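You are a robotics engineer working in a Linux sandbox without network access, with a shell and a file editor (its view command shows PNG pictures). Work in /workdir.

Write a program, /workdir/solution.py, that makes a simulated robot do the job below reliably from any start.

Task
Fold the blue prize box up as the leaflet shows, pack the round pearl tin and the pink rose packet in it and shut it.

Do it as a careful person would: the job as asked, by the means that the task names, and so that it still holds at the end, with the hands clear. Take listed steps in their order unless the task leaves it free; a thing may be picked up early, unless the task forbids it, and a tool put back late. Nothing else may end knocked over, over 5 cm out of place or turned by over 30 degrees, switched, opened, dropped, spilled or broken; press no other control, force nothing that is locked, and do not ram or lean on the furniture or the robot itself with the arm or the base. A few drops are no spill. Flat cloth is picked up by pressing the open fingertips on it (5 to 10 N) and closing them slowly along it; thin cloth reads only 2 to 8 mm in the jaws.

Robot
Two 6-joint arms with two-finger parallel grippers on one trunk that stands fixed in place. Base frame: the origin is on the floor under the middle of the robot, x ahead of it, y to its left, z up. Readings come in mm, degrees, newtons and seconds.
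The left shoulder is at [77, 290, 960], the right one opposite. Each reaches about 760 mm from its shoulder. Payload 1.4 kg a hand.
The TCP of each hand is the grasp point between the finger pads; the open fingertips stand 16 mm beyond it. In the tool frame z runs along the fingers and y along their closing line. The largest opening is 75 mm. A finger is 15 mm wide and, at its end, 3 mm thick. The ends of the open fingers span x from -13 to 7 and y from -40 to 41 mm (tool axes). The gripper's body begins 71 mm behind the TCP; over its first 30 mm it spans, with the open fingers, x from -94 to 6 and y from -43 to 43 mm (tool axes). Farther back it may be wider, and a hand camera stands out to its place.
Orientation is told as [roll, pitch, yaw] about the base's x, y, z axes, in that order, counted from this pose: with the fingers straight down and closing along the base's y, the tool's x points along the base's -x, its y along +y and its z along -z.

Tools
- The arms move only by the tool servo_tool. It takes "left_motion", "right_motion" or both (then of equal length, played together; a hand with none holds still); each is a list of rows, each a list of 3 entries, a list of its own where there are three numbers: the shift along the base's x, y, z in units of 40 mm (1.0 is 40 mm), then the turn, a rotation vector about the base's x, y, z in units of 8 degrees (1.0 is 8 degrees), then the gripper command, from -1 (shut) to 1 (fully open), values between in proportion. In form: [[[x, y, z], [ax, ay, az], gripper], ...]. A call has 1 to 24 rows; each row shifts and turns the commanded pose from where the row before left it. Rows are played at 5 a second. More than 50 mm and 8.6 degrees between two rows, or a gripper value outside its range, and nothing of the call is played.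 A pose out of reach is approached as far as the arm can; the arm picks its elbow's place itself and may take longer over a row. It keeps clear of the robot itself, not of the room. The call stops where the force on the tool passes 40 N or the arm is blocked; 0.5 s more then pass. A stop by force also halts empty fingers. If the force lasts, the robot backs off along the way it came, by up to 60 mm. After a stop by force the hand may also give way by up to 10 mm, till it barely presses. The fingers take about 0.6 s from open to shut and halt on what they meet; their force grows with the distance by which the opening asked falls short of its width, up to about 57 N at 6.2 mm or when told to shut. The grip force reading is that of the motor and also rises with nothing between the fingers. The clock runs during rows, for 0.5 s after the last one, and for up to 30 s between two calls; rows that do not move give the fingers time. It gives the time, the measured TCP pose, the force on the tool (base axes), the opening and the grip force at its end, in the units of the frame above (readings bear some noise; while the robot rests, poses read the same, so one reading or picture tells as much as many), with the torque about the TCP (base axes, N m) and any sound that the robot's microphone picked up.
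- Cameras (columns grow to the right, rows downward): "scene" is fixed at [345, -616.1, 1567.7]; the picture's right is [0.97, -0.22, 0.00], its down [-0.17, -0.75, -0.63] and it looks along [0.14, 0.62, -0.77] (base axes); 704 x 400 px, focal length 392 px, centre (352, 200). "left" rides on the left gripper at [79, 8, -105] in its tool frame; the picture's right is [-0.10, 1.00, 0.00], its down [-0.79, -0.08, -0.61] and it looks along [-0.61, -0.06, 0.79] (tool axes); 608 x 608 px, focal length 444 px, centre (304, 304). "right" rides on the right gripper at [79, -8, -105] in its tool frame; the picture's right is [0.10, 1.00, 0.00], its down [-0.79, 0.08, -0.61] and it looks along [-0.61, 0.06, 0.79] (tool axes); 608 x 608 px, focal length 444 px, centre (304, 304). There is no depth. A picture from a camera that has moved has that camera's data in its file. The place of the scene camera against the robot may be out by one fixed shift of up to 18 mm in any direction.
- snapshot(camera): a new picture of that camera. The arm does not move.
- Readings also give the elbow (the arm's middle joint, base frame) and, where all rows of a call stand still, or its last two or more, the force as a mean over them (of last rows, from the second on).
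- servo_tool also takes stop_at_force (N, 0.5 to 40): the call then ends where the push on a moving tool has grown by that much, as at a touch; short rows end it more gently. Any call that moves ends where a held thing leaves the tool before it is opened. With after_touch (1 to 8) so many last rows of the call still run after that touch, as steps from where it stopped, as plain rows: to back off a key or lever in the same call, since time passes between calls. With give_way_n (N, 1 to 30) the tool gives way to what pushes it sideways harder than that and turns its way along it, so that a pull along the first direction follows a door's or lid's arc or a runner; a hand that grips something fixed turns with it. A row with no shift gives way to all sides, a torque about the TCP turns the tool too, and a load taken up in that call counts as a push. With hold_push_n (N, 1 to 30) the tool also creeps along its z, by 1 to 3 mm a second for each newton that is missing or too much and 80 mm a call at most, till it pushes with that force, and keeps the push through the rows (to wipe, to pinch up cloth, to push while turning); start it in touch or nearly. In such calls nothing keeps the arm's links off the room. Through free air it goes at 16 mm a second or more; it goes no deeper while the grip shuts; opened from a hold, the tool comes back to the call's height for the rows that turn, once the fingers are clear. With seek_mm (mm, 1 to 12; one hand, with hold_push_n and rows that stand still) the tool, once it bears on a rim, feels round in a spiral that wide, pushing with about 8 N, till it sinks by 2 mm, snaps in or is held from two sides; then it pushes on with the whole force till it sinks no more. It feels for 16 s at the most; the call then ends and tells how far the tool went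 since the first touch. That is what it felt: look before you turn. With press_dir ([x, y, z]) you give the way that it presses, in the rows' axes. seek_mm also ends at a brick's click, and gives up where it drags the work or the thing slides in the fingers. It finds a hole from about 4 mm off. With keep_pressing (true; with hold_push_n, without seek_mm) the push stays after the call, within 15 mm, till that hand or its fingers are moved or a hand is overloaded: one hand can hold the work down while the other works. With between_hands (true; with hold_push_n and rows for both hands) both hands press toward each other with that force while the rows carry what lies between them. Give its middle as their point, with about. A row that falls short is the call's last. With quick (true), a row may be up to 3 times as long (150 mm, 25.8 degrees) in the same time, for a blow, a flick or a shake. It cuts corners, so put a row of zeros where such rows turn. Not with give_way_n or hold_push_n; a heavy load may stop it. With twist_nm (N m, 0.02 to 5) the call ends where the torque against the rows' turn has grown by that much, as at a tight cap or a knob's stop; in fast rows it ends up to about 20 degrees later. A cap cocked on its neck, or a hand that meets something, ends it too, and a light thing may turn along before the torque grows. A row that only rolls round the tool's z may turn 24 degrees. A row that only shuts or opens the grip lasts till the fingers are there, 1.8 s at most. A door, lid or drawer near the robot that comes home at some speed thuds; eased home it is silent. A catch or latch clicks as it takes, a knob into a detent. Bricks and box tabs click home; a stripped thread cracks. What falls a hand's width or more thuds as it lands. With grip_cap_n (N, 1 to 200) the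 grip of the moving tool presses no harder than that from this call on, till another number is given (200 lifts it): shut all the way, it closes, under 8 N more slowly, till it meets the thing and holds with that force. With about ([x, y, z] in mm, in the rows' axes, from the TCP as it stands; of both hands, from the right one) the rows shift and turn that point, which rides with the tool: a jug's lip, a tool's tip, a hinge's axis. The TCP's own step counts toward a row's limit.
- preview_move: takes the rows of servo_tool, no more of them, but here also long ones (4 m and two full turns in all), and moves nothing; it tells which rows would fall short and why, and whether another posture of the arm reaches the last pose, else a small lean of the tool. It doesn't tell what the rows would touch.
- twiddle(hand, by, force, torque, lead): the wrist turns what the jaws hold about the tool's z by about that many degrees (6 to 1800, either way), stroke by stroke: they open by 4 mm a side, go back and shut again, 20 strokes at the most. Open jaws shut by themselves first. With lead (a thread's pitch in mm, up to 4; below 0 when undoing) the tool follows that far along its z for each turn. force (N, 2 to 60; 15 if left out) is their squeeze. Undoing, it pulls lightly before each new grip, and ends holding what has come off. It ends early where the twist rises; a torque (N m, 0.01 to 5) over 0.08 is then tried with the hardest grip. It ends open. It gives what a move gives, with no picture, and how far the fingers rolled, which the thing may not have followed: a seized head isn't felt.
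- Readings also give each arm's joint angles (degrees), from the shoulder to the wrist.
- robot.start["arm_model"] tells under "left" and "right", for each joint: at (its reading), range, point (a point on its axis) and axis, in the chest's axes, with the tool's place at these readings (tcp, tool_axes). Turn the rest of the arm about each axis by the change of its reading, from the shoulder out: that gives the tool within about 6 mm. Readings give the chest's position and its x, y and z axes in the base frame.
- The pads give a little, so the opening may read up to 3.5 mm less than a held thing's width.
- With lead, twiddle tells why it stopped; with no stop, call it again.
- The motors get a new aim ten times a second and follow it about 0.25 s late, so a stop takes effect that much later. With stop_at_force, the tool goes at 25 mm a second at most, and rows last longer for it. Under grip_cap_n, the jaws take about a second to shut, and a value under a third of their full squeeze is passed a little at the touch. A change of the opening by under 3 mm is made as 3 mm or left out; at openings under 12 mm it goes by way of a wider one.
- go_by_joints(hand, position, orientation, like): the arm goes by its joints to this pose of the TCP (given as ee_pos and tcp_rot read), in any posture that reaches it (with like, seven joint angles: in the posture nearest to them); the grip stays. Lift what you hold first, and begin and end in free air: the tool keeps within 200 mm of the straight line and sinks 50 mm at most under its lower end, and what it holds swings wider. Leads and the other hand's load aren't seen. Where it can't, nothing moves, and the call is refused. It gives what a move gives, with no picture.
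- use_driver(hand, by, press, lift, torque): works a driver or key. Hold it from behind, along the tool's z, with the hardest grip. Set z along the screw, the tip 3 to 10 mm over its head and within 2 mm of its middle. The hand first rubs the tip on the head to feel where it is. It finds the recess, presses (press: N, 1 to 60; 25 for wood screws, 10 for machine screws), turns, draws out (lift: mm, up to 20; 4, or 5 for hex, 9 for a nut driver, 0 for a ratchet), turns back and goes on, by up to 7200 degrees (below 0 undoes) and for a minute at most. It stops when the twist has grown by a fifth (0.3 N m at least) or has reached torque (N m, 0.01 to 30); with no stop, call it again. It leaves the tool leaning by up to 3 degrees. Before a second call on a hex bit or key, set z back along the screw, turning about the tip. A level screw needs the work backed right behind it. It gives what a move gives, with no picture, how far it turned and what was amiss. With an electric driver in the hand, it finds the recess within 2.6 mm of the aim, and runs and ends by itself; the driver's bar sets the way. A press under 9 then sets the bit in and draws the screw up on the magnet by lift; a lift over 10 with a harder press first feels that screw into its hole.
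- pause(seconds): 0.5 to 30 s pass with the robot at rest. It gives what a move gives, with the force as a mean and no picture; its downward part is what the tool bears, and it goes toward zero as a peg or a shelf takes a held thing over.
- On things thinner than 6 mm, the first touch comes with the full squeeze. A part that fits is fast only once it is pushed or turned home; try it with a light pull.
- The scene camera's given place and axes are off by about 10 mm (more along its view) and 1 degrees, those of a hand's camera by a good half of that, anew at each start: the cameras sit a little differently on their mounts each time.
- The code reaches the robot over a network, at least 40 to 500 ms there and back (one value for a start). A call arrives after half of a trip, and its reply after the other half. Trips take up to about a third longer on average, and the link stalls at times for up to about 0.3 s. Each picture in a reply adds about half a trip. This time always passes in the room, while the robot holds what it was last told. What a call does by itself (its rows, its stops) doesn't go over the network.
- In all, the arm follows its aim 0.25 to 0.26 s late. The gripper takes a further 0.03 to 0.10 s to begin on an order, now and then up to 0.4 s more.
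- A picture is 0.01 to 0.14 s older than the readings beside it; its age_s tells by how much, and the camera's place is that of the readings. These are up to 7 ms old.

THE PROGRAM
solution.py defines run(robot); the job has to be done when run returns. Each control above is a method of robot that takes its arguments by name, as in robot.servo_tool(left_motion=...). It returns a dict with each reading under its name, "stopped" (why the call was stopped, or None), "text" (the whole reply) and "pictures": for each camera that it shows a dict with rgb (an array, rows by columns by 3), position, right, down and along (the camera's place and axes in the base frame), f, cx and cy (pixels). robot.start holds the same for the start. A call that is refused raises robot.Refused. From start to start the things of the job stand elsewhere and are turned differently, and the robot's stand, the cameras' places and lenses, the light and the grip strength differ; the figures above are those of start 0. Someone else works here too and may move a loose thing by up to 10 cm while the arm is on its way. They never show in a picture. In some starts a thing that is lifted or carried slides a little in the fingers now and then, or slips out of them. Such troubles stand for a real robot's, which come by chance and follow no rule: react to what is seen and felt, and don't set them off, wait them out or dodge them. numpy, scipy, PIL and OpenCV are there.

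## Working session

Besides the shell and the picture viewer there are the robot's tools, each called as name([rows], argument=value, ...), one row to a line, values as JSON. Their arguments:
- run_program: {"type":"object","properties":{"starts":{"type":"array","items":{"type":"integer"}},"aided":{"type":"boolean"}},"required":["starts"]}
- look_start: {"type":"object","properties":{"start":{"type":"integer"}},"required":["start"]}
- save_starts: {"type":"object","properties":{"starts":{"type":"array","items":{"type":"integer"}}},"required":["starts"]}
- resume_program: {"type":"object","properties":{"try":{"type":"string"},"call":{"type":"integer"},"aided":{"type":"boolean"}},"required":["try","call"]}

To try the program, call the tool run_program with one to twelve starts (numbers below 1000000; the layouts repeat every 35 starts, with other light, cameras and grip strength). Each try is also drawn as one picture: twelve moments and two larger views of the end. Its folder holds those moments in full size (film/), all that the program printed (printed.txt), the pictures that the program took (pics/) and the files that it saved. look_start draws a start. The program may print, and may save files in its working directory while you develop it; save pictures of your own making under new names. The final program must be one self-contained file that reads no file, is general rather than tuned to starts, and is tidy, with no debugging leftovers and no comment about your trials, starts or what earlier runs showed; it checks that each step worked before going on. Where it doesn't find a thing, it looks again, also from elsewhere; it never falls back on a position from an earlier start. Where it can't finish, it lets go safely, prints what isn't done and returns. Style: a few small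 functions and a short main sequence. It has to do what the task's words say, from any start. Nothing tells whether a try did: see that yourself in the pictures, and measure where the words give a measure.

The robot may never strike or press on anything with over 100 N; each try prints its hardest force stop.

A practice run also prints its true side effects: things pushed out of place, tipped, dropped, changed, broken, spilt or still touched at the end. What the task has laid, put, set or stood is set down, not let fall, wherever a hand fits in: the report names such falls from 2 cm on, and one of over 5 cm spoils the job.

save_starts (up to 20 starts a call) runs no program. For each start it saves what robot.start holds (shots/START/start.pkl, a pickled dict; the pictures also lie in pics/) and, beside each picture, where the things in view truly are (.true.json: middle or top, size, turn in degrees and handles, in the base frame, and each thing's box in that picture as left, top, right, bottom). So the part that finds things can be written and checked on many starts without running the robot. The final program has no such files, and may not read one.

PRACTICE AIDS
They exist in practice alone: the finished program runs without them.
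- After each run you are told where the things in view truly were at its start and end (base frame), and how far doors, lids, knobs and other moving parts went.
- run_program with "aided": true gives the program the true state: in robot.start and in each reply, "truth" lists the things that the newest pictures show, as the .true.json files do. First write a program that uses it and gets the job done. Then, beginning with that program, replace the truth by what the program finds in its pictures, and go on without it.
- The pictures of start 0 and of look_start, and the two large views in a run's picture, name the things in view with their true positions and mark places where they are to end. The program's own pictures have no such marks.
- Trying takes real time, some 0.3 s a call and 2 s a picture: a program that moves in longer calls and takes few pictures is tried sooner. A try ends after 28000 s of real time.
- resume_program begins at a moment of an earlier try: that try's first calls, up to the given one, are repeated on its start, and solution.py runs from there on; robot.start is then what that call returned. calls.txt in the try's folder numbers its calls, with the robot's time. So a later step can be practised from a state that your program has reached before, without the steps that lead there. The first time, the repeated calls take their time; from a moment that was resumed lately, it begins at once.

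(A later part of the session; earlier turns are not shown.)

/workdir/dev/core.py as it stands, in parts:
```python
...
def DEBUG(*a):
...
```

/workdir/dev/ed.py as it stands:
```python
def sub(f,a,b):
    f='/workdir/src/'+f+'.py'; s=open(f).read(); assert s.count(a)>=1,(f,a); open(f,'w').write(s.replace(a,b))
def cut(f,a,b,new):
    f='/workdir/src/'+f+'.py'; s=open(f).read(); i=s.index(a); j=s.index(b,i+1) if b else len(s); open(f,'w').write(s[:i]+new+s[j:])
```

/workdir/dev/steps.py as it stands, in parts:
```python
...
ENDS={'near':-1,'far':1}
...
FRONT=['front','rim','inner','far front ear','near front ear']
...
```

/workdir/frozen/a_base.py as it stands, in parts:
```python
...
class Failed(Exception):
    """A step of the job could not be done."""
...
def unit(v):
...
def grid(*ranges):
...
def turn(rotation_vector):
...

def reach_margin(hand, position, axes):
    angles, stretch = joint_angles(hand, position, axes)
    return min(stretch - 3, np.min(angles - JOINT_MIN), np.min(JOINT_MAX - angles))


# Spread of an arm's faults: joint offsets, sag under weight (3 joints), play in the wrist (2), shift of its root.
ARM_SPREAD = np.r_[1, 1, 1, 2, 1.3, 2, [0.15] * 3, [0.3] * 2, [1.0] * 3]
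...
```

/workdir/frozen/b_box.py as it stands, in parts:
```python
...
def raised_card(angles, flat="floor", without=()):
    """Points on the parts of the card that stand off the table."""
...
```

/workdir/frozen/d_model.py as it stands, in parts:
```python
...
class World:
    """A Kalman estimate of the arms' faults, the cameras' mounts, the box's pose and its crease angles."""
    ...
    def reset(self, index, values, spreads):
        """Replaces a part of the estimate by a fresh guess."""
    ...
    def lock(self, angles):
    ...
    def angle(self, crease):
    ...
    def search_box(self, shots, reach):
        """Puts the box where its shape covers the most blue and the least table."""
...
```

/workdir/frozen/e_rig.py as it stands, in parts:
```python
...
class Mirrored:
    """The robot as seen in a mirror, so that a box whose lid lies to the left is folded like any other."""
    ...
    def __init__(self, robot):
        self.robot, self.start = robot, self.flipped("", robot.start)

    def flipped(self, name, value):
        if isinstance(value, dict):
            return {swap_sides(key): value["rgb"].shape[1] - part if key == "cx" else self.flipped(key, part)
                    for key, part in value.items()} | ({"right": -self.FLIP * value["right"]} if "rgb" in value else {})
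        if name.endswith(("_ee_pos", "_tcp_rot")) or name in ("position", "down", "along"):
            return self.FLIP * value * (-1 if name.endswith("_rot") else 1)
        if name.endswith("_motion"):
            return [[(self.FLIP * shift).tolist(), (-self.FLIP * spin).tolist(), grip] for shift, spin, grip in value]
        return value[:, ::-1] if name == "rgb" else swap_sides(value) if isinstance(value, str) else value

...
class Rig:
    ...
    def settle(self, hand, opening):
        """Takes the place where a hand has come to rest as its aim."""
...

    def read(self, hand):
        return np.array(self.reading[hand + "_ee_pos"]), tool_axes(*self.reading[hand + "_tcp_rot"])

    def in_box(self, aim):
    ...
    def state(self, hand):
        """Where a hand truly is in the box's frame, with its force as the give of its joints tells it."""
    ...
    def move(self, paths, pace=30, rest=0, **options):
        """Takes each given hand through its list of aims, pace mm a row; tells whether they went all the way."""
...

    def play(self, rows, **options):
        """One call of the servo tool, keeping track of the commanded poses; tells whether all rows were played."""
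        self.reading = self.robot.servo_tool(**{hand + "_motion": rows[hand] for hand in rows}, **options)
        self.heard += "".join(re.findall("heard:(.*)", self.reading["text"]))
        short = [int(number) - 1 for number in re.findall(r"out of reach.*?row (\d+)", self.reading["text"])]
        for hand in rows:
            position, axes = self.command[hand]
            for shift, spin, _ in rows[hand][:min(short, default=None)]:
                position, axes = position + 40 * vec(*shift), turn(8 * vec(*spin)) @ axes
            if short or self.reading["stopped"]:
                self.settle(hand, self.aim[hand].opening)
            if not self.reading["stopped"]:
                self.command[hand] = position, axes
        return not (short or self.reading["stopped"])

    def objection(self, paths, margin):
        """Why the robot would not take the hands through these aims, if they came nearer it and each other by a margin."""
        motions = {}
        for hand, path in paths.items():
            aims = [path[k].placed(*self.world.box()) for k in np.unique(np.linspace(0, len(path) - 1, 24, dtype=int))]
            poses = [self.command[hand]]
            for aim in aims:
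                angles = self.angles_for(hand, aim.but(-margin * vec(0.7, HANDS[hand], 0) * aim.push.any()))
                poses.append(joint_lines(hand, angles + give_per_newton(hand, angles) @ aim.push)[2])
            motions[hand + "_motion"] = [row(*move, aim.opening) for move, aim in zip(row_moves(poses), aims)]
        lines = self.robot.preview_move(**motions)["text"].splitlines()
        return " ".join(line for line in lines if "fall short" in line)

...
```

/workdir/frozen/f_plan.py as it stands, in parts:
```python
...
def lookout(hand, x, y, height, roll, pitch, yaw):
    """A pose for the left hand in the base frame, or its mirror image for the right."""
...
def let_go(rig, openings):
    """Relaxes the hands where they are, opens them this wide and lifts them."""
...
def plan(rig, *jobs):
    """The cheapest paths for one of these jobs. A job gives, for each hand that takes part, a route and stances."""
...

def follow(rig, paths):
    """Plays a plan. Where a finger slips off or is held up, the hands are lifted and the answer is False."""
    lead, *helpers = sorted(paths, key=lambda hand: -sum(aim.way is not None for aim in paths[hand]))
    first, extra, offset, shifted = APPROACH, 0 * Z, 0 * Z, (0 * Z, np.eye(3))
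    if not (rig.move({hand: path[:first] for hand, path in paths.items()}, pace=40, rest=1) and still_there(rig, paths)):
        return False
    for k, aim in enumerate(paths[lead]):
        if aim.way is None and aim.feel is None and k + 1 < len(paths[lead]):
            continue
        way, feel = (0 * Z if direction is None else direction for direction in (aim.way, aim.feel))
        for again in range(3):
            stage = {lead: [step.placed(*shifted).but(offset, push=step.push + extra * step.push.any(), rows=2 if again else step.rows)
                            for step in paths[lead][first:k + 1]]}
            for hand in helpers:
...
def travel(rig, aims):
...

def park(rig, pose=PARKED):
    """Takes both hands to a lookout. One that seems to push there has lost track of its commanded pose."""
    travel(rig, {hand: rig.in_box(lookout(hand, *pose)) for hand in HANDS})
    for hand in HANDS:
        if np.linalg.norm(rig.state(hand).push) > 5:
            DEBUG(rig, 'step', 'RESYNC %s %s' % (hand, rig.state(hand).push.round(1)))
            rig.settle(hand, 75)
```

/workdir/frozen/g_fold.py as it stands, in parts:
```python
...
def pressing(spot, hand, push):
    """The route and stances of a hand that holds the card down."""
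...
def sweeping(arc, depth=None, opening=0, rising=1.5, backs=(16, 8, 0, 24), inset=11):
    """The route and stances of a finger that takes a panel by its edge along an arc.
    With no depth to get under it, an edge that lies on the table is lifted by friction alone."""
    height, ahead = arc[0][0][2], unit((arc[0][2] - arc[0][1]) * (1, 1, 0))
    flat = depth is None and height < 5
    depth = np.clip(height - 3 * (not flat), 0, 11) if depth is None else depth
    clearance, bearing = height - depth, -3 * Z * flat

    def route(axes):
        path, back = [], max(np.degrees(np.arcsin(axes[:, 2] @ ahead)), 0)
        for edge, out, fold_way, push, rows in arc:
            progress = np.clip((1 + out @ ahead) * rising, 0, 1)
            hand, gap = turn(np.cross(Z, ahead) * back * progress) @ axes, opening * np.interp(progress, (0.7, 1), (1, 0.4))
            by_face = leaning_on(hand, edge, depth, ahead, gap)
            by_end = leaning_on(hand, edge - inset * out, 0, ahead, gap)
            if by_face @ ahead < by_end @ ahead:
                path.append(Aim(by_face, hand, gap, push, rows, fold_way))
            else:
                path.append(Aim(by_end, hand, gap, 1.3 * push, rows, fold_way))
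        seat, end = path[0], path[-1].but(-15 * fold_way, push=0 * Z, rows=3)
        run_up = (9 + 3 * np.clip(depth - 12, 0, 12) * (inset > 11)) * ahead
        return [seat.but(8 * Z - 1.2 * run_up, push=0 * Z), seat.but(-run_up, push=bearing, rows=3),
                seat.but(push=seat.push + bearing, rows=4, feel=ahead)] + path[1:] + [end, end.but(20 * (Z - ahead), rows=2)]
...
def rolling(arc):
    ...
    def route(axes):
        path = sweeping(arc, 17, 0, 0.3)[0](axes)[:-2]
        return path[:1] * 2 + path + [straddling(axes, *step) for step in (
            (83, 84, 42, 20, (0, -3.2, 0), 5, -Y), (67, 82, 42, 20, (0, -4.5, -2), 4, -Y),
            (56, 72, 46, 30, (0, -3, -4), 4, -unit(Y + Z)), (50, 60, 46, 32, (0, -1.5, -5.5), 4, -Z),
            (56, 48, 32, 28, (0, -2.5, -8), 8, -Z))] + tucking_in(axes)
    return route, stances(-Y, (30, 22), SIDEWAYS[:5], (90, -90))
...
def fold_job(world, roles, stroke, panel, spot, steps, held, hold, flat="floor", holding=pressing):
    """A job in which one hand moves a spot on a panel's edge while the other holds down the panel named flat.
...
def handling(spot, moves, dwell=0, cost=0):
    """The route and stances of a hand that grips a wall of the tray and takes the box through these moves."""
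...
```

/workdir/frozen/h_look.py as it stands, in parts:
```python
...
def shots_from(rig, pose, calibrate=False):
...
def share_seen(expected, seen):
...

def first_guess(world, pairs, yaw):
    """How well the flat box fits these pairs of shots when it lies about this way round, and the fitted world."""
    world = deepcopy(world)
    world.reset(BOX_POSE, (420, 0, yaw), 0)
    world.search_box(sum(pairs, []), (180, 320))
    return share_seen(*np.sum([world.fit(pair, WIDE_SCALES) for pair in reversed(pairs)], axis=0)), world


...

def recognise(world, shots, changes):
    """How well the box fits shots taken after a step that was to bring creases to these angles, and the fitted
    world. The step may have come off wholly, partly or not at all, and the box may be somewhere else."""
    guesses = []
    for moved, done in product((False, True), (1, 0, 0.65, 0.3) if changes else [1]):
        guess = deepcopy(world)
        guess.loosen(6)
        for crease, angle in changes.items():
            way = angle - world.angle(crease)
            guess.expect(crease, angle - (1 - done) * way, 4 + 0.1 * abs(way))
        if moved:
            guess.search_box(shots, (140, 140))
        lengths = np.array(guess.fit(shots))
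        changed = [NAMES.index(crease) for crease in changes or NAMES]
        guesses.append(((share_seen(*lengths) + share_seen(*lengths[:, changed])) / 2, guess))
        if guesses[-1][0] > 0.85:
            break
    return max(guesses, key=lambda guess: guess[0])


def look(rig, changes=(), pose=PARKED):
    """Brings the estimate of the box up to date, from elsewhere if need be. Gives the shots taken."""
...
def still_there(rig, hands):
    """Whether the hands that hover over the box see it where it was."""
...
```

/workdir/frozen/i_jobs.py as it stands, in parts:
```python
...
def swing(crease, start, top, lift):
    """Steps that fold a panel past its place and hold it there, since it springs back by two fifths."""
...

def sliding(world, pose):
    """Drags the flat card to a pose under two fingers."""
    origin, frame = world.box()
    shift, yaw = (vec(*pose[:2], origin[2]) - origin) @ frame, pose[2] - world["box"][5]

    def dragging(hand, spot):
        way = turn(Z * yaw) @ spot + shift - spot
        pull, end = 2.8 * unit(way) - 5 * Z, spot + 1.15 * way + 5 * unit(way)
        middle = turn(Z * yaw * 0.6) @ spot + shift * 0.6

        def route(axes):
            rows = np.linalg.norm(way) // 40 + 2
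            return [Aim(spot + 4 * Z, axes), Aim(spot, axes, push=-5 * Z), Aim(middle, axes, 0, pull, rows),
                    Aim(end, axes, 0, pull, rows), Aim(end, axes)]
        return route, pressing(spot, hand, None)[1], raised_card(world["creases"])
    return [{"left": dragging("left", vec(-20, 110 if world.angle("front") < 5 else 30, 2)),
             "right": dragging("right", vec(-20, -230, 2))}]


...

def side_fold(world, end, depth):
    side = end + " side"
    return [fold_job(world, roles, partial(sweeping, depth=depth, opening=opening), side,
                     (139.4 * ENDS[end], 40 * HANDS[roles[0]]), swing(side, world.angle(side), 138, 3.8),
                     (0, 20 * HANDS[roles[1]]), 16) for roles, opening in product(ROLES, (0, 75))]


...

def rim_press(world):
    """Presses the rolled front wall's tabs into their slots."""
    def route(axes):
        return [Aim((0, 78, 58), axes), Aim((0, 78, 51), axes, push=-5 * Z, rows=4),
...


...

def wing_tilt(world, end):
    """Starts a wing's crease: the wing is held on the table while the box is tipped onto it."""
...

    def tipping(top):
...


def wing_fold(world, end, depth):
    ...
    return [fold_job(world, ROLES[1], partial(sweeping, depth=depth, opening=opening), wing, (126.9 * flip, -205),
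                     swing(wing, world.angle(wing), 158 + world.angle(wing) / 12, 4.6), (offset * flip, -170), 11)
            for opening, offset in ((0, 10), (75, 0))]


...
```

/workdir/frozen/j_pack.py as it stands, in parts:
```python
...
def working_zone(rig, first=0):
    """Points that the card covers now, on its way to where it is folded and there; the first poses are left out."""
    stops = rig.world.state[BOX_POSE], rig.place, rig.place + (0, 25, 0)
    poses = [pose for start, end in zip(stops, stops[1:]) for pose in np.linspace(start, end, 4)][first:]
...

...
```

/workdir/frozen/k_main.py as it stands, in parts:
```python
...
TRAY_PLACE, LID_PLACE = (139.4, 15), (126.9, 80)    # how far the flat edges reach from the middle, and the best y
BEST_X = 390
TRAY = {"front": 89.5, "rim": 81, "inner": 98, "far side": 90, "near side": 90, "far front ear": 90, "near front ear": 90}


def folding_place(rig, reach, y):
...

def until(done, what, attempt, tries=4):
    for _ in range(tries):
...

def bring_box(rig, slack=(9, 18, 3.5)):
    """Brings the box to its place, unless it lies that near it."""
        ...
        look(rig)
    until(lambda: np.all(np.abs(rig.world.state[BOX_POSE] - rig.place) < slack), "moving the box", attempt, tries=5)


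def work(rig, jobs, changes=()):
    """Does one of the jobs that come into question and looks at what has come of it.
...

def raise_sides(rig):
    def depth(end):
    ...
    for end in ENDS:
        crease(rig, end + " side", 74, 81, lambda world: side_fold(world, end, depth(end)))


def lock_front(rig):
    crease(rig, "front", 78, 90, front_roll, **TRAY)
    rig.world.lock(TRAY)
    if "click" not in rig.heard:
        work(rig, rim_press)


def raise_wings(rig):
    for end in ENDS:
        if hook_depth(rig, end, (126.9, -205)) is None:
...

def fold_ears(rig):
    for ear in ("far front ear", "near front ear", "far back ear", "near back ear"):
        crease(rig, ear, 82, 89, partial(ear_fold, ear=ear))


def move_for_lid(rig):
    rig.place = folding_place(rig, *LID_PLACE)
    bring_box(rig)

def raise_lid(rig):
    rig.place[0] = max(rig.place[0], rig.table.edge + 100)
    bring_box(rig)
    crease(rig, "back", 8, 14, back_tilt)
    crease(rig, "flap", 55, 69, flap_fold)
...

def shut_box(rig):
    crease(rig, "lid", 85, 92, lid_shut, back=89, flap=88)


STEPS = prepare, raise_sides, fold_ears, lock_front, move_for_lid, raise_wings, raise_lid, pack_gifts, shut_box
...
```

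run_program(starts=[1], aided=true)

```text
start 1: the program ran to its end; ended at 42 s after 29 calls; force stops 0; side effects: none; picture: runs/076_start1/film.png
truly, at the start (base frame, mm): blue prize box middle [383.0, -78.0, 751.0], turned 151.0 degrees; round pearl tin middle [453.0, 231.0, 760.0], turned -177.0 degrees; blue prize box inside top [383.0, -80.0, 753.0], turned 151.0 degrees; pink rose packet middle [453.0, -501.0, 760.0], turned 139.0 degrees; blue prize box back wall middle [332.0, -171.0, 751.0], turned to -0.0 degrees (shut 90.0, open 0.0); blue prize box lid middle [284.0, -259.0, 751.0], turned to -0.0 degrees (shut 90.0, open 0.0); blue prize box right back ear middle [232.0, -115.0, 751.0], turned to 0.0 degrees (shut 90.0, open 0.0); blue prize box right lid wing middle [190.0, -211.0, 751.0], turned to 0.0 degrees (shut 90.0, open 0.0); blue prize box left back ear middle [434.0, -226.0, 751.0], turned to 0.0 degrees (shut 90.0, open 0.0); blue prize box left lid wing middle [375.0, -313.0, 751.0], turned to 0.0 degrees (shut 90.0, open 0.0); blue prize box right side middle [282.0, -22.0, 751.0], turned to 0.0 degrees (shut 90.0, open 0.0); blue prize box lid flap middle [237.0, -343.0, 751.0], turned to 0.0 degrees (shut 90.0, open 0.0); blue prize box left side middle [485.0, -134.0, 751.0], turned to 0.0 degrees (shut 90.0, open 0.0); blue prize box front wall middle [435.0, 14.0, 751.0], turned to -0.0 degrees (shut 90.0, open 0.0); blue prize box right front ear middle [334.0, 72.0, 751.0], turned to -0.0 degrees (shut 90.0, open 0.0); blue prize box wall top middle [448.0, 38.0, 751.0], turned to -0.0 degrees (shut 90.0, open 0.0)
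truly, at the end (base frame, mm): blue prize box middle [383.0, -78.0, 751.0], turned 151.0 degrees; round pearl tin middle [453.0, 231.0, 760.0], turned -177.0 degrees; blue prize box inside top [383.0, -80.0, 753.0], turned 151.0 degrees; pink rose packet middle [453.0, -501.0, 760.0], turned 139.0 degrees; blue prize box left lid wing middle [375.0, -313.0, 751.0], turned to 0.0 degrees (shut 90.0, open 0.0); blue prize box lid middle [284.0, -259.0, 751.0], turned to -0.0 degrees (shut 90.0, open 0.0); blue prize box left back ear middle [434.0, -226.0, 751.0], turned to 0.0 degrees (shut 90.0, open 0.0); blue prize box lid flap middle [237.0, -343.0, 751.0], turned to 0.0 degrees (shut 90.0, open 0.0); blue prize box back wall middle [332.0, -171.0, 751.0], turned to -0.0 degrees (shut 90.0, open 0.0); blue prize box right lid wing middle [190.0, -211.0, 751.0], turned to 0.0 degrees (shut 90.0, open 0.0); blue prize box left side middle [485.0, -134.0, 751.0], turned to 0.0 degrees (shut 90.0, open 0.0); blue prize box right back ear middle [232.0, -115.0, 751.0], turned to 0.0 degrees (shut 90.0, open 0.0); blue prize box right front ear middle [334.0, 72.0, 751.0], turned to -0.0 degrees (shut 90.0, open 0.0); blue prize box inner wall middle [461.0, 62.0, 751.0], turned to -0.0 degrees (shut 90.0, open 0.0); blue prize box wall top middle [448.0, 38.0, 751.0], turned to -0.0 degrees (shut 90.0, open 0.0); blue prize box right side middle [282.0, -22.0, 751.0], turned to 0.0 degrees (shut 90.0, open 0.0)
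truly, parts that move: blue prize box back wall turns from 90 (shut) to 0 (open) degrees: -0 at the start, -0 to -0 on the way, -0 at the end; blue prize box lid turns from 90 (shut) to 0 (open) degrees: -0 at the start, -0 to -0 on the way, -0 at the end; blue prize box right back ear turns from 90 (shut) to 0 (open) degrees: 0 at the start, 0 to 0 on the way, 0 at the end; blue prize box right lid wing turns from 90 (shut) to 0 (open) degrees: 0 at the start, 0 to 0 on the way, 0 at the end; blue prize box left back ear turns from 90 (shut) to 0 (open) degrees: 0 at the start, 0 to 0 on the way, 0 at the end; blue prize box left lid wing turns from 90 (shut) to 0 (open) degrees: 0 at the start, 0 to 0 on the way, 0 at the end; blue prize box right side turns from 90 (shut) to 0 (open) degrees: 0 at the start, 0 to 0 on the way, 0 at the end; blue prize box lid flap turns from 90 (shut) to 0 (open) degrees: 0 at the start, 0 to 0 on the way, 0 at the end
```

```bash
cd /workdir; cat $(ls -d runs/* | tail -1)/log.txt | grep -v '^left_\|^right_\|^chest' | cut -c1-400
```

```text
clean left [ 0.7 -0.   0.6 -0.1 -0.2 -0.1] [ 0.8 -0.1  1.1 -0.1 -0.2  0.1]
clean right [0.6 0.  0.3 0.  0.  0. ] [-0.1 -0.6  0.7 -0.   0.   0.1]
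off left [-8.2 -4.4  4.6 -1.5 -0.1 -0.7] [-7.3 -4.2  4.  -1.6  0.  -0.7]
off right [-7.7 -4.2  4.7 -1.6 -0.  -0.8] [-7.9 -4.3  4.6 -1.6 -0.2 -0.7]
0.8 [-1.4 -0.5  0.8]
0.8 [-1.4 -0.3  0.1]
after left [ 0.3 -0.1  0.5  0.  -0.  -0. ] [ 0.3  0.   0.3 -0.1 -0.  -0. ]
after right [-0.3 -0.9  0.  -0.   0.   0.1] [ 0.5 -0.3  0.2 -0.1  0.  -0. ]
off left [-8.  -4.4  4.1 -1.6  0.  -0.7] [-8.3 -3.2  4.9 -1.7 -0.1 -0.7]
off right [-7.5 -3.7  4.2 -1.5  0.  -1. ] [-7.9 -3.3  4.2 -1.7 -0.  -0.9]
0.8 [-1.8 -0.3  0.5]
0.8 [-1.8 -0.4  0.7]
after left [ 0.3 -0.5  1.  -0.  -0.2  0.1] [ 0.5  0.5  0.3 -0.1 -0.1 -0.1]
after right [ 0.4 -0.5  0.3  0.  -0.1  0. ] [ 0.7 -0.   0.6  0.  -0.   0. ]
time_s: 41.7
left joints allow a turn about the tool's z of: [40.0, -200.0]
right joints allow a turn about the tool's z of: [210.0, -40.0]
every row is in reach
   ? left: row 1 (row 1: joint 4 at its end (1 is at the shoulder)
left hand would fall short: row 1 (row 1: joint 4 at its end (1 is at the shoulder); short by 627.0 mm and 0.0 degrees; no clear posture reaches the last pose from here)
```

```bash
cd /workdir; for d in runs/070* runs/075*; do awk -v d=$d '/^==/{s=$0} /held thing/{print d, s, "|", substr($0,1,48); getline; print "      ",substr($0,1,150)}' $d/log.txt; done | sed 's/ x([^)]*)//'
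```

```text
runs/070_start11 == 25 putting the pearl tin aside t=40 |    ! 30 ['stopped in row 11 (left hand): the hel
       look 35 0.97 (506,-162,-5) e(4,9,0.6)
runs/070_start15 == 168 folding the front t=323 |    ! 186 ['stopped in row 8 (left hand): the hel
       186 . 16 m(4,1,-2) d(-4,-9,-1.5) l(-7,55,42) r(-97,-42,19) o 2.1 rim=76 inner=28 FS=87 FFE=93
runs/070_start22 == 230 folding the front t=449 |    ! 253 ['stopped in row 4 (left hand): the hel
       253 . 27 m(6,-3,81) d(-4,-9,1.4) l(-13,74,4) o 10.9 r(-95,-45,18) o 2.0
runs/075_start0 == 199 folding the front t=406 |    ! 217 ['stopped in row 4 (left hand): the hel
       217 . 18 m(6,-3,3) d(-7,-21,-2.1) l(-10,55,17) r(-100,-53,19) inner=87 tilt=1
runs/075_start0 == 224 moving the box t=455 |    ! 242 ['stopped in row 5 (left hand): the hel
       242 . 10 m(10,-1,-8) d(-3,-2,-0.0) l(-13,64,32) r(-97,-36,15) o 2.4 front=88 rim=36 inner=91 FS=84 FFE=89 NFE=91 tilt=1
runs/075_start0 == 224 moving the box t=455 |    ! 244 ['stopped in row 4 (left hand): the hel
       244 . 11 m(8,1,3) d(-2,-2,-0.2) l(-10,69,17) r(-96,-37,15) o 2.4 rim=52 inner=104 FS=87
runs/075_start4 == 227 folding the front t=434 |    ! 237 ['stopped in row 5 (left hand): the hel
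       237 . 10 m(11,2,-2) d(-5,-0,-0.3) l(-15,63,27) r(-99,-35,17) o 2.2 inner=93 FS=84
runs/075_start4 == 227 folding the front t=434 |    ! 239 ['stopped in row 4 (left hand): the hel
       239 . 11 m(11,3,4) d(-5,-1,-0.3) l(-15,67,16) r(-99,-36,17) o 2.2 front=90 rim=51 inner=105 FS=87
runs/075_start7 == 170 folding the front t=372 |    ! 188 ['stopped in row 4 (right hand): the he
       188 . 18 m(6,-1,4) d(-3,-13,-2.0) l(-7,60,17) r(-96,-45,17) inner=60 FFE=90
runs/075_start9 == 255 folding the front t=436 |    ! 275 ['stopped in row 4 (right hand): the he
       275 . 18 m(-1,-3,3) d(-6,-12,-1.9) l(-2,57,17) r(-99,-44,16) inner=87
runs/075_start9 == 282 moving the box t=481 |    ! 301 ['stopped in row 2 (right hand): the he
       301 . 10 m(11,-2,-5) d(-2,-3,-0.8) l(-12,64,29) r(-96,-36,16) o 2.3 front=88 rim=39 inner=90 FS=84 FFE=89
runs/075_start9 == 331 folding the front t=573 |    ! 344 ['stopped in row 5 (right hand): the he
       344 . 10 m(-0,-10,-10) d(-1,-18,-4.2) l(4,56,34) r(-97,-46,13) front=87 rim=38 inner=85 FS=84 FFE=89 NFE=90
runs/075_start9 == 331 folding the front t=573 |    ! 345 ['stopped in row 1 (right hand): the he
       345 . 10 m(0,-11,-9) d(-0,-19,-4.3) l(5,56,34) r(-96,-46,12)
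```

```bash
cd /workdir/dev; cat t3.py dry.py; bash S 075_start0 'the front t'
```

```text
from dry import *
J={'A':A,'B':B}[sys.argv[1]]
print(' '*14,*[f'{k:>6}' for k in J])
for p in eval(sys.argv[2]):
    t=time.time(); r=[]
    for k,(ang,f) in J.items(): g=dry(p[0],p[1],0,p[2],**ang); r.append(cost(g,f(g.world)))
    print(f'{str(p):14}',*[f'{c:>6}' for c in r],round(time.time()-t),flush=True)
from lab import *
import lab,sys
lab.LOG=sys.stdout
START=pickle.load(open('/workdir/shots/15/start.pkl','rb'))
class Dummy: start=START
def dry(x,y,yaw,gap=None,**ang):
    g=Rig(Dummy()); w=g.world; w.state[w.part['box']]=(x,y,750,0,0,yaw); g.objection=lambda *p:''
    inv={v:k for k,v in SH.items()}
    for k,v in ang.items(): w.expect(inv[k],v,.3)
    for h in HANDS: g.aim[h]=lookout(h,*PARKED)
    if gap is not None:
        t=Table.__new__(Table); t.ys=np.arange(-440,440,4); t.ends=np.where(abs(t.ys+60)<260,x+139+gap,890); g.obstacles=t.obstacles()
    return g
def diag(rig,*jobs):
    out=[]
    for job in jobs:
        L=[options(rig,h,*job[h]) for h in job]; s=' '.join(f'{h[0]}:{len(l)}' for h,l in zip(job,L))
        if len(L)==2 and all(L):
            C=sorted(product(*L),key=lambda c:c[0][0]+c[1][0])[:2500]; G=np.array([gap_between(c[0][2][::3],c[1][2][::3]) for c in C]); s+=f' maxgap {G.max():.0f}'
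            for c,gp in zip(C,G):
                if gp>45: s+=f' cost {c[0][0]+c[1][0]:.1f} '+' | '.join(rpy(o[1][0].axes).replace('lean','').replace(' yaw ','') for o in c); break
        elif all(L): s+=' '+rpy(L[0][0][1][0].axes)
        out.append(s)
    return ' || '.join(out)
def cost(rig,jobs):
    C=[(sum(o[0] for o in c),c) for job in jobs for c in product(*[options(rig,h,*job[h]) for h in job])]
    for k,c in sorted(C,key=lambda c:c[0])[:6000]:
        if len(c)==1 or gap_between(c[0][2][::3],c[1][2][::3])>40: return round(k,1)
    return '--'
def why(rig,hand,route,choices,card,top=2):
    box=rig.world.box(); tree=cKDTree(np.r_[card@box[1].T+box[0],rig.obstacles]); R=[]
    for c,axes in choices:
        path=route(axes); aims=[a.placed(*box) for a in path+[above(path[0])]]; aims+=by_joints(hand,aims[-1],lookout(hand,*PARKED),9)[:5]; M={}
        def put(k,v,i): M[k]=min(M.get(k,(99,0)),(round(v),i))
        for i,a in enumerate(aims):
            q=aim_angles(hand,a); p=q+give_per_newton(hand,q)@a.push; b=arm_balls(hand,q,a.opening)
            for j in range(6): put(f'q{j+1}',min(min(q[j],p[j])-JOINT_MIN[j],JOINT_MAX[j]-max(q[j],p[j])),i)
            put('body',body_gap(hand,b),i); put('card',2*np.min(tree.query(b[:,:3])[0]-b[:,3]),i); put('table',np.min((b[:,2]-b[:,3])[b[:,3]>11])-760,i)
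            if a.push.any(): put('cbody',body_gap(hand,arm_balls(hand,p,a.opening))-6,i); put('lead',(MOST_LEAD-np.linalg.norm(joint_lines(hand,p)[2][0]+a.axes@TIP-a.tip))/2,i)
        R.append((sorted((v,k) for k,v in M.items())[:3],rpy(axes)))
    for r in sorted(R,reverse=True)[:top]: print('   ',hand,r[1],' '.join(f'{k}={v[0]}@{v[1]}' for v,k in r[0]))
def explain(rig,*jobs):
    for job in jobs:
        for h in job:
            if len(options(rig,h,*job[h]))<3: why(rig,h,*job[h])
    return diag(rig,*jobs)
UP=dict(FS=86,NS=86); EARS=dict(FS=89,NS=89,FFE=90,NFE=90,FBE=88,NBE=88); TRAY=dict(EARS,front=90,rim=81,inner=98); WINGS=dict(TRAY,FW=93,NW=93)
A={'tFhook':({},lambda w:side_tilt(w,'far')),'tFpry':({},lambda w:side_tilt(w,'far')),'tNpry':({},lambda w:side_tilt(w,'near')),'tN2':(dict(FS=11),lambda w:side_tilt(w,'near')),'tF2':(dict(NS=11),lambda w:side_tilt(w,'far')),
 'sF':(dict(FS=11),lambda w:side_fold(w,'far',None)),'sNhook':(dict(FS=86),lambda w:side_fold(w,'near',10)),'sN':(dict(FS=86,NS=11),lambda w:side_fold(w,'near',None)),
 **{SH[e]:(UP,partial(ear_fold,ear=e)) for e in NAMES if 'ear' in e.split()},'roll':(EARS,front_roll),'rim':(TRAY,rim_press)}
B={'tFW':(TRAY,lambda w:wing_tilt(w,'far')),'tNW':(TRAY,lambda w:wing_tilt(w,'near')),'FW':(dict(TRAY,FW=14),lambda w:wing_fold(w,'far',None)),'NWhook':(dict(TRAY,FW=93),lambda w:wing_fold(w,'near',10)),'NW':(dict(TRAY,FW=93,NW=14),lambda w:wing_fold(w,'near',None)),
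 'tB':(WINGS,back_tilt),'flap':(dict(WINGS,back=14),flap_fold),'back':(dict(WINGS,back=14,flap=70),back_fold),'shut':(dict(WINGS,back=44,lid=13,flap=70),lid_shut)}
== 199 folding the front t=406
 plan 2s l lean(-10,29) yaw 5 o0 r lean(-8,-20) yaw 93 o40
5 m(-0,-3,-4) d(-3,-11,0.2) l(-4,170,8) r(-97,-48,31) front=4 x=375 y=0 tilt=3
6 m(1,1,-7) d(-5,-19,-1.1) l(-3,159,14) r(-100,-52,19) front=10 rim=6 inner=5 NS=91 x=373 y=-9 tilt=8
7 m(-2,0,-6) d(-9,-21,-2.5) l(-0,156,20) r(-105,-52,11) x=370 yaw=-9
8 m(3,-1,-3) d(-9,-22,-2.6) l(-5,144,44) r(-105,-52,11) front=16 rim=15 inner=14
9 m(9,1,1) d(-9,-21,-2.6) l(-11,120,64) r(-104,-52,11) front=26 rim=35
10 m(4,3,2) d(-8,-21,-2.6) l(-7,94,84) r(-104,-52,11) front=55 rim=26 inner=7
11 m(-6,7,-6) d(-8,-21,-2.6) l(2,70,97) r(-104,-52,11) front=72
12 m(-4,5,-4) d(-8,-22,-2.4) l(0,77,81) r(-101,-53,17) front=84 rim=23 FFE=88 tilt=3
13 m(-4,3,-2) d(-8,-22,-2.2) l(-1,63,77) r(-101,-53,18) front=91 rim=28 FFE=94
14 m(-4,2,-4) d(-8,-22,-2.1) l(-1,54,65) r(-101,-53,18) rim=40 inner=14 FFE=96
15 m(-2,-2,-1) d(-7,-22,-2.1) l(-2,51,49) r(-100,-53,18) rim=60 inner=22 FS=84
16 m(-2,0,-2) d(-7,-21,-2.0) l(-3,50,43) r(-100,-53,19) rim=70 inner=33 FS=87
17 m(4,-2,3) d(-8,-21,-1.8) l(-10,47,22) r(-100,-53,19) inner=65 FFE=92 yaw=-7
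   ! 217 ['stopped in row 4 (left hand): the held thing left the tool
18 m(6,-3,3) d(-7,-21,-2.1) l(-10,55,17) r(-100,-53,19) inner=87 tilt=1
18 m(4,-0,3) d(-9,-19,-1.5) l(-10,54,18) r(-101,-52,18)
20 m(6,-1,3) d(-6,-18,-0.6) l(-11,63,17) o 10.0 r(-98,-52,18) inner=111 FS=88 FFE=90 x=373 y=-7 tilt=3
23 m(10,-5,8) d(-2,-16,0.8) l(-13,70,6) r(-93,-52,17) rim=67 y=-2 yaw=-4
27 m(3,5,2) d(-2,-16,0.8) l(-7,59,83) r(-92,-34,85) front=82 rim=38 inner=82 back=-2 FS=86 NS=86 NFE=88 x=377 y=7 tilt=8
look 224 0.88 (380,42,-12) e(-2,7,1.5) front=50/52 rim=50/38 inner=54/64 FFE=88/85 NFE=91/86
```

```bash
cd /workdir/dev; (python t3.py A "[(420,15,None),(440,15,None)]" > /tmp/a1 &  python t3.py A "[(455,15,None),(470,15,None)]" > /tmp/a2; wait); cat /tmp/a1; tail -2 /tmp/a2; python - <<'EOF'
import json,glob
# table edges over the layouts, if known
import os
print(sorted(os.listdir('/workdir/shots'))[:50])
EOF
```

```text
               tFhook  tFpry  tNpry    tN2    tF2     sF sNhook     sN    FFE    FBE    NFE    NBE   roll    rim
(420, 15, None)    3.3    3.3    3.5    3.4    2.0    3.9    3.1    3.0    3.9    2.8    1.2    1.2    1.1    1.8 34
(440, 15, None)    3.7    3.7    4.3    4.1    3.0    4.1    3.3    3.2     --    4.1    1.2    1.2    1.1    1.7 32
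(455, 15, None)     --     --     --     --     --    4.9    3.4    3.3     --     --    1.2    1.2    1.1    1.7 34
(470, 15, None)     --     --     --     --     --     --    3.6    3.5     --     --    1.2    1.2    1.1    1.6 30
['0', '1', '10', '11', '12', '13', '14', '15', '16', '17', '18', '19', '2', '20', '21', '22', '23', '24', '25', '26', '27', '28', '29', '3', '30', '31', '32', '33', '34', '4', '5', '6', '7', '8', '9']
```

```bash
cd /workdir/dev; for n in 1 2 3 4; do bash S 075_start9 'far side' $n; done; bash S 075_start4 'far side' 1; bash S 075_start4 'far side' 2
```

```text
== 52 folding the far side t=83
 plan 8s r lean(-9,-20) yaw 93 o75 l lean(-0,30) yaw -56 o0
3 m(-1,2,-2) r(-102,-32,10) l(102,12,6)
4 m(0,3,2) r(-102,-33,14) l(102,12,6)
5 m(0,2,2) r(-101,-32,23) l(102,12,6) FS=3 tilt=3
6 m(0,3,2) r(-100,-33,35) l(102,12,6) back=2 FS=6 tilt=6
7 m(0,3,2) r(-98,-33,48) l(102,12,6) FS=9 NS=2 x=403 tilt=9
8 m(1,2,1) r(-95,-32,65) l(102,12,6) back=4 FS=13 tilt=13
9 m(-37,-19,-19) r(-47,-11,114) l(101,12,6) back=0 FS=0 NS=1 tilt=0
look 71 0.94 (404,12,-1) e(3,1,0.9)
== 71 folding the far side t=108
 plan 7s r lean(-9,-20) yaw 93 o75 l lean(-0,30) yaw -56 o0
3 m(-1,1,-2) r(-101,-31,10) l(103,11,6)
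4 m(0,2,3) r(-102,-32,14) l(103,11,6)
5 m(1,1,1) r(-101,-31,24) l(103,11,6) FS=4 tilt=4
6 m(0,2,2) r(-100,-32,35) l(103,11,6) back=2 FS=6 tilt=6
7 m(1,2,2) r(-99,-32,48) l(103,11,6) FS=9 NS=2 tilt=9
8 m(1,2,2) r(-95,-32,64) l(103,11,6) back=4 FS=13 tilt=13
9 m(-37,-17,-17) r(-47,-13,113) l(103,11,6) back=0 FS=0 NS=0 x=401 tilt=0
look 90 0.94 (404,12,-1) e(3,2,0.2)
== 90 folding the far side t=132
 plan 5s r lean(-9,-20) yaw 93 o75 l lean(-0,30) yaw 27 o0
3 m(-0,1,-2) r(-102,-31,10) l(104,11,6)
4 m(-0,1,2) r(-102,-31,14) l(103,11,6)
5 m(0,2,1) r(-102,-32,24) l(103,11,6) FS=4 tilt=4
6 m(0,1,2) r(-101,-31,35) l(103,11,6) FS=6 tilt=6
7 m(-0,2,1) r(-99,-32,49) l(103,11,6) back=3 FS=10 NS=2 x=403 tilt=10
8 m(0,2,2) r(-96,-32,64) l(103,11,6) FS=13 tilt=13
9 m(-0,2,-0) r(-85,-32,96) l(103,11,6) back=6 FS=21 NS=4 x=408 tilt=21
10 m(-31,-12,-9) r(-31,-18,147) l(103,11,6) back=0 FS=2 NS=1 x=401 tilt=2
look 108 0.94 (404,12,-1) e(3,2,0.2) FS=4
== 108 folding the far side t=159
 plan 5s r lean(-9,-20) yaw 93 o75 l lean(-0,30) yaw 27 o0
3 m(-1,3,-1) r(-102,-33,9) l(104,13,6)
4 m(-0,3,1) r(-101,-33,16) l(105,13,6) FS=3
5 m(-0,3,1) r(-101,-33,24) l(105,13,6) FS=5 tilt=5
6 m(-0,3,1) r(-99,-33,37) l(105,13,6) back=2 FS=8 tilt=9
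7 m(-1,3,0) r(-97,-33,49) l(105,13,6) FS=12 x=403 tilt=12
8 m(-1,3,1) r(-93,-33,64) l(105,13,6) back=4 FS=15 x=405 tilt=15
9 m(-3,3,-2) r(-81,-33,97) l(105,13,6) back=6 FS=23 NS=4 x=409 tilt=24
10 m(-1,1,3) r(-59,-31,135) l(104,13,6) back=10 FS=34 x=417 tilt=35
11 m(-0,-3,3) r(-29,-27,170) l(104,13,7) back=13 FS=45 x=429 tilt=46
12 m(-1,-4,2) r(-28,-26,171) l(104,13,7)
13 m(-7,-6,-2) r(-63,-24,126) l(104,13,6) back=9 FS=33 x=415 tilt=33
14 m(-3,-7,-2) r(-91,-23,70) l(104,13,6) front=2 back=4 FS=18 NS=2 x=405 tilt=18
18 m(-1,-3,-1) r(-117,-27,90) l(105,13,88) back=-0 x=400 tilt=0
look 130 0.94 (403,13,-2) e(3,2,0.2) FS=16
== 40 folding the far side t=71
 plan 5s r lean(-9,-10) yaw 92 o75 l lean(-0,30) yaw -0 o0
3 m(-2,6,-2) r(-101,-36,9) l(102,16,0)
4 m(-1,6,-0) r(-100,-36,16) l(102,16,0) tilt=2
5 m(-1,6,1) r(-100,-36,23) l(102,16,0) FS=3
6 m(-1,6,1) r(-98,-36,35) l(102,16,0) back=2 FS=6 tilt=6
7 m(-33,-19,-16) r(-65,-11,65) l(102,16,1) back=0 FS=0 tilt=0
look 53 0.95 (383,7,0) e(-10,-5,-0.8)
== 53 folding the far side t=95
 plan 4s r lean(-9,-10) yaw 92 o75 l lean(-0,30) yaw -0 o0
3 m(-2,5,-2) r(-100,-35,9) l(101,14,0)
4 m(-0,6,0) r(-100,-36,16) l(101,13,1) tilt=2
5 m(-1,6,1) r(-99,-36,23) l(101,14,1) FS=3
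6 m(-1,6,0) r(-97,-36,36) l(101,14,1) back=2 FS=7 tilt=7
7 m(-0,6,1) r(-96,-36,48) l(101,13,1) FS=10 NS=2 tilt=10
8 m(-0,5,1) r(-93,-35,63) l(101,14,0) FS=13 x=396 tilt=13
9 m(0,3,2) r(-83,-33,93) l(101,14,1) back=6 lid=2 FS=21 NS=4 x=400 tilt=21
10 m(-0,-3,1) r(-59,-27,136) l(101,14,1) back=10 lid=4 FS=34 x=408 y=14 yaw=0 tilt=34
11 m(3,-7,3) r(-30,-23,169) l(99,14,1) back=13 FS=44 NS=6 x=419 tilt=45
12 m(-0,-7,-0) r(-27,-23,173) l(99,14,2) y=16
13 m(-4,-9,-1) r(-64,-21,125) l(99,14,1) back=8 FS=32 NS=4 x=406 tilt=32
14 m(-2,-9,-4) r(-91,-21,71) l(100,14,1) front=2 back=4 FS=17 NS=2 x=396 tilt=17
18 m(1,-1,-2) r(-118,-29,90) l(105,11,86) back=-0 lid=0 x=392 tilt=0
look 73 0.95 (381,10,-1) e(-11,-5,-1.1) FS=16
```

```bash
cd /workdir; cp -r src old1/src_076; grep -n "def given_pose" -A4 src/c_vision.py; cd dev; python - <<'EOF'
from ed import *
# exact resync
sub('e_rig','''        self.robot, self.start = robot, self.flipped("", robot.start)
''','''        self.robot, self.start, self.Refused = robot, self.flipped("", robot.start), robot.Refused
''')
sub('e_rig','''        if name.endswith(("_ee_pos", "_tcp_rot")) or name in ("position", "down", "along"):
            return self.FLIP * value * (-1 if name.endswith("_rot") else 1)
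''','''        if name.endswith(("_ee_pos", "position", "down", "along")):
            return (self.FLIP * value).tolist()
        if name.endswith(("_tcp_rot", "orientation")):
            return (-self.FLIP * value).tolist()
''')
cut('e_rig','    def play(self','    def objection','''    def play(self, rows, **options):
        """One call of the servo tool, keeping track of the commanded poses; tells whether all rows were played."""
        self.reading = self.robot.servo_tool(**{hand + "_motion": rows[hand] for hand in rows}, **options)
        self.heard += "".join(re.findall("heard:(.*)", self.reading["text"]))
        cut_short = self.reading["stopped"] or "out of reach" in self.reading["text"]
        for hand in rows:
            for shift, spin, _ in rows[hand]:
                position, axes = self.command[hand]
                self.command[hand] = position + 40 * vec(*shift), turn(8 * vec(*spin)) @ axes
            if cut_short:
                self.stay(hand)
        return not cut_short

''')
sub('e_rig','''    def read(self, hand):
''','''    def stay(self, hand):
        """Sends a hand to where it is, so that its commanded pose is known again."""
        self.settle(hand, self.aim[hand].opening)
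        with suppress(self.robot.Refused):
            self.robot.go_by_joints(hand=hand, position=self.reading[hand + "_ee_pos"],
                                    orientation=self.reading[hand + "_tcp_rot"])

    def read(self, hand):
''')
cut('f_plan','def park(','','''def park(rig, pose=PARKED):
    """Takes both hands to a lookout. One that stays off its commanded pose there has lost track of it."""
    travel(rig, {hand: rig.in_box(lookout(hand, *pose)) for hand in HANDS})
    for hand in HANDS:
        if np.linalg.norm(rig.command[hand][0] - rig.read(hand)[0]) > 6:
            DEBUG(rig, 'step', 'RESYNC %s %s' % (hand, (rig.command[hand][0] - rig.read(hand)[0]).round(1)))
            rig.stay(hand)


''')
sub('f_plan','''def follow(rig, paths):''','''def hover(rig, paths):
    """Brings the hands over the start of their paths; tells whether they see the box there as planned."""
    return rig.move({hand: path[:APPROACH] for hand, path in paths.items()}, pace=40, rest=1) and still_there(rig, paths)


def drag(rig, paths):
    """Plays a plan that moves the box, pulling on until the hands have got there; tells whether they have."""
    if not hover(rig, paths):
        return False
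    moved = rig.move({hand: path[APPROACH:-2] for hand, path in paths.items()}, pace=40)
    for _ in range(3):
        lags = {hand: (path[-3].tip - rig.state(hand).tip) * (1, 1, 0) for hand, path in paths.items()}
        DEBUG(rig, list(paths)[0], 'lag ' + ' '.join('(%.0f,%.0f)' % tuple(lag[:2]) for lag in lags.values()), paths)
        if moved and 4 < max(map(np.linalg.norm, lags.values())) < 45:
            moved = rig.move({hand: [rig.in_box(rig.aim[hand]).but(lag, rows=3)] for hand, lag in lags.items()})
    let_go(rig, {hand: path[-1].opening for hand, path in paths.items()})
    return moved


def follow(rig, paths):''')
sub('f_plan','''    if not (rig.move({hand: path[:first] for hand, path in paths.items()}, pace=40, rest=1) and still_there(rig, paths)):
''','''    if not hover(rig, paths):
''')
# sliding
cut('i_jobs','def sliding(','def side_fold','''def way_to_place(rig):
    """The shifts and turns that take the box to its place in three stages."""
    origin, frame = rig.world.box()
    shift, yaw = (vec(*rig.place[:2], origin[2]) - origin) @ frame, rig.place[2] - rig.world["box"][5]
    return [(shift * share, turn(Z * yaw * share)) for share in (1 / 3, 2 / 3, 1)]


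def sliding(rig):
    """Drags the card to its place under two fingers, which press where the table bears it."""
    (origin, frame), card = rig.world.box(), raised_card(rig.world["creases"])

    def dragging(hand, ys):
        spots = grid(ys, (-20, 5, 30, 55), [2])[:, (1, 0, 2)]
        spot = spots[np.argmax(np.minimum((origin + spots @ frame.T)[:, 0], max(rig.table.edge + 35, 300)))]
        stops = [shift + spin @ spot for shift, spin in way_to_place(rig)]
        pull = 2.5 * unit(stops[-1] - spot) * min(np.linalg.norm(stops[-1] - spot) / 10, 1) - 5 * Z

        def route(axes):
            return [Aim(spot + 4 * Z, axes), Aim(spot, axes, push=-5 * Z)] + [Aim(stop, axes, 0, pull, 2) for stop in stops]
        return route, pressing(spot, hand, None)[1], card
    return [{"left": dragging("left", [110] * int(rig.world.angle("front") < 5) + [30]), "right": dragging("right", (-230, -160))}]


def carrying(rig):
    """Takes the tray to its place by its front wall."""
    return [{"left": (*handling((0, 78), way_to_place(rig)), raised_card(rig.world["creases"], without=FRONT))}]


def side_tilt(world, end):
    """Starts a side's crease: the side is held on the table while the card is lifted by the opposite one."""
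    flip, side, other = ENDS[end], end + " side", "near side" if end == "far" else "far side"
    bent = world.angle(other)
    steps = [({side: angle, other: bent + give}, *rest) for angle, give, *rest in (
        (0, 0, 0, 6, 3), (3, 1, 0.7, 6, 2), (8, 2, 1.1, 6, 2), (14, 3, 1.3, 6, 1), (22, 3, 1.3, 5.5, 2), (34, 4, 1.3, 5, 2),
        (46, 4, 1.4, 4.5, 2), (46, 4, 1.4, 4.5, 7), (30, 3, 0.8, 4, 3), (15, 1, 0.4, 3, 3))]
    return [fold_job(world, roles, partial(sweeping, opening=opening), other,
                     (-139.4 * flip, 30 * HANDS[roles[0]]), steps, (105 * flip, 15 * HANDS[roles[1]]), 12, side)
            for roles, opening in product(ROLES, (0, 75) if bent > 8 else [75])]


''')
cut('i_jobs','def rim_press','def wing_tilt','')
sub('g_fold','''    With no depth to get under it, an edge that lies on the table is lifted by friction alone."""''',
'''    With no depth to get under it, an edge that lies on the table is lifted by friction alone, in one go."""''')
sub('g_fold','''        seat, end = path[0], path[-1]''','''        if flat:
            path[:-1] = [aim.but(rows=aim.rows) for aim in path[:-1]]
        seat, end = path[0], path[-1]''')
sub('g_fold','(56, 48, 32, 28, (0, -2.5, -8), 8, -Z)','(64, 46, 21, 28, (0, -2.5, -14), 8, -Z)')
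sub('i_jobs','swing(side, world.angle(side), 138, 3.8)','swing(side, world.angle(side), 144, 3.8)')
sub('i_jobs','158 + world.angle(wing) / 12','156 + world.angle(wing) / 12')
# main
cut('k_main','def bring_box','def raise_sides','''def is_placed(rig, slack):
    return np.all(np.abs(rig.world.state[BOX_POSE] - rig.place) < slack * vec(1, 2, 0.4))


def bring_box(rig, slack=9):
    """Brings the box to its place, unless it lies that near it."""
    for tries in range(6):
        if is_placed(rig, slack + 2 * tries):
            return
        DEBUG(None, 'step', 'moving the box')
        if drag(rig, plan(rig, *(carrying if rig.world.locked else sliding)(rig))):
            way = np.abs(rig.place - rig.world.state[BOX_POSE])
            rig.world.reset(BOX_POSE, rig.place, 3 + 0.15 * way + 0.03 * way.max())
        look(rig)
    raise Failed("the box does not come to its place")


def pull_in(rig):
    """Brings the whole of the box's floor onto the table."""
    rig.place[0] = max(rig.place[0], rig.table.edge + BORNE)
    bring_box(rig)


def work(rig, jobs):
    """Does one of the jobs that come into question.
    If the hands cannot get at the box, it is moved towards the place that suits them best."""
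    bring_box(rig, slack=20)
    try:
        follow(rig, plan(rig, *jobs(rig.world)))
    except Failed:
        rig.place[0] += np.clip(BEST_X - rig.place[0], -8, 8)
        bring_box(rig, slack=7)


def crease(rig, name, least, rest, jobs, **others):
    """Works a crease until it stays at the least angle; rest is where it should come to lie."""
    def attempt():
        work(rig, jobs)
        look(rig, {name: rest, **others})
    until(lambda: rig.world.angle(name) > least, "folding the " + name, attempt)


''')
sub('k_main','def until(done, what, attempt, tries=4)','def until(done, what, attempt, tries=5)')
sub('k_main',', tries=5)\n\n\ndef shut_box',')\n\n\ndef shut_box')
sub('k_main','74, 81, lambda','76, 85, lambda')
cut('k_main','def lock_front','def raise_wings','''def lock_front(rig):
    def attempt():
        work(rig, front_roll)
        look(rig, TRAY if "click" in rig.heard else SPRUNG)
    until(lambda: "click" in rig.heard and rig.world.angle("front") > 78, "locking the front wall", attempt)
    rig.world.lock(TRAY)


''')
sub('k_main','BEST_X = 390\n','''BEST_X = 390
BORNE = 104         # how far the box's middle must be from the table's edge for all of its floor to lie on it
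SPRUNG = {"front": 52, "rim": 45, "inner": 62}
''')
cut('k_main','def fold_ears','def move_for_lid','''def fold_ears(rig):
    for end in ENDS:
        for ear in (end + " front ear", end + " back ear"):
            crease(rig, ear, 82, 89, partial(ear_fold, ear=ear))
        pull_in(rig)


''')
sub('k_main','''    rig.place[0] = max(rig.place[0], rig.table.edge + 100)
    bring_box(rig)
''','''    pull_in(rig)
''')
sub('j_pack','''rig.place, rig.place + (0, 25, 0)''','''rig.place, np.maximum(rig.place, (rig.table.edge + BORNE, 35, 0))''')
# survey
cut('h_look','def first_guess','def recognise','''def first_guess(world, pairs):
    """How well the flat box fits these pairs of shots, and the fitted world."""
    guesses = []
    for first, yaw in product(range(len(pairs)), (0, 180)):
        guess = deepcopy(world)
        guess.reset(BOX_POSE, (420, 0, yaw), 0)
        guess.search_box(sum(pairs, []), (180, 320))
        lengths = [guess.fit(pair, WIDE_SCALES) for pair in reversed(pairs[first:] + pairs[:first])]
        guesses.append((share_seen(*np.sum(lengths, axis=0)), guess))
        if guesses[-1][0] > 0.9:
            break
    return max(guesses, key=lambda guess: guess[0])


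def survey(rig):
    """Finds the flat box, and from it how the arms and cameras are out of true. Gives the shots taken."""
    lookouts = HIGH_LOOKOUTS
    for least in (0.85, 0.85, 0.75, 0.7):
        pairs = [shots_from(rig, pose, calibrate=True) for pose in lookouts]
        share, world = first_guess(rig.world, pairs)
        DEBUG(None, 'step', 'survey %.2f' % share)
        if share < least:
            lookouts = HIGH_LOOKOUTS + LOW_LOOKOUTS[:1]
        elif world["box"][5] > 90:
            rig.robot, rig.world = Mirrored(rig.robot), World()
        else:
            rig.world = world
            return sum(pairs + [look(rig, pose=pose) for pose in LOW_LOOKOUTS], [])
    raise Failed("the flat box is not to be seen")


''')
cut('a_base','def reach_margin','# Spread of','')
EOF
sed -i "s/,'rim':(TRAY,rim_press)//" dry.py; python -c "import lab"; grep -n "reach_margin\|kinds" ../src/*.py | head -20
```

```text
21:def given_pose(picture):
22-    axes = np.array([picture["right"], picture["down"], picture["along"]]).T
23-    return np.array(picture["position"], float), Rotation.from_matrix(axes).as_matrix()
24-
25-
../src/c_vision.py:92:        self.kinds = np.where(hidden, HIDDEN, np.argmin(unlike * (1.5, 1, 1, 1), axis=-1)).astype(np.uint8)
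../src/c_vision.py:96:        _, patches, sizes, _ = cv2.connectedComponentsWithStats(np.uint8(self.kinds == BLUE))
../src/c_vision.py:103:        cells = np.clip(pixels, 0, np.subtract(self.kinds.shape[::-1], 1)).astype(int)
../src/c_vision.py:104:        return self.kinds[cells[..., 1], cells[..., 0]]
../src/d_model.py:156:                kinds = shot.kind_at(view.pixels(places[:, None] + points @ turn(Z * (pose[2] + yaw)).T))
../src/d_model.py:157:                scores[k] += np.maximum(rewards[range(len(points)), kinds].mean(axis=1), 0) ** 3
../src/h_look.py:105:        kinds = np.where(cv2.dilate(card, np.ones((5, 5))), HIDDEN, np.argmax(votes, axis=1).reshape(card.shape))
../src/h_look.py:106:        wood = np.select([kinds == WOOD, np.isin(kinds, (BLUE, PALE))], [1, -1])
../src/h_look.py:113:        self.kinds = kinds
```

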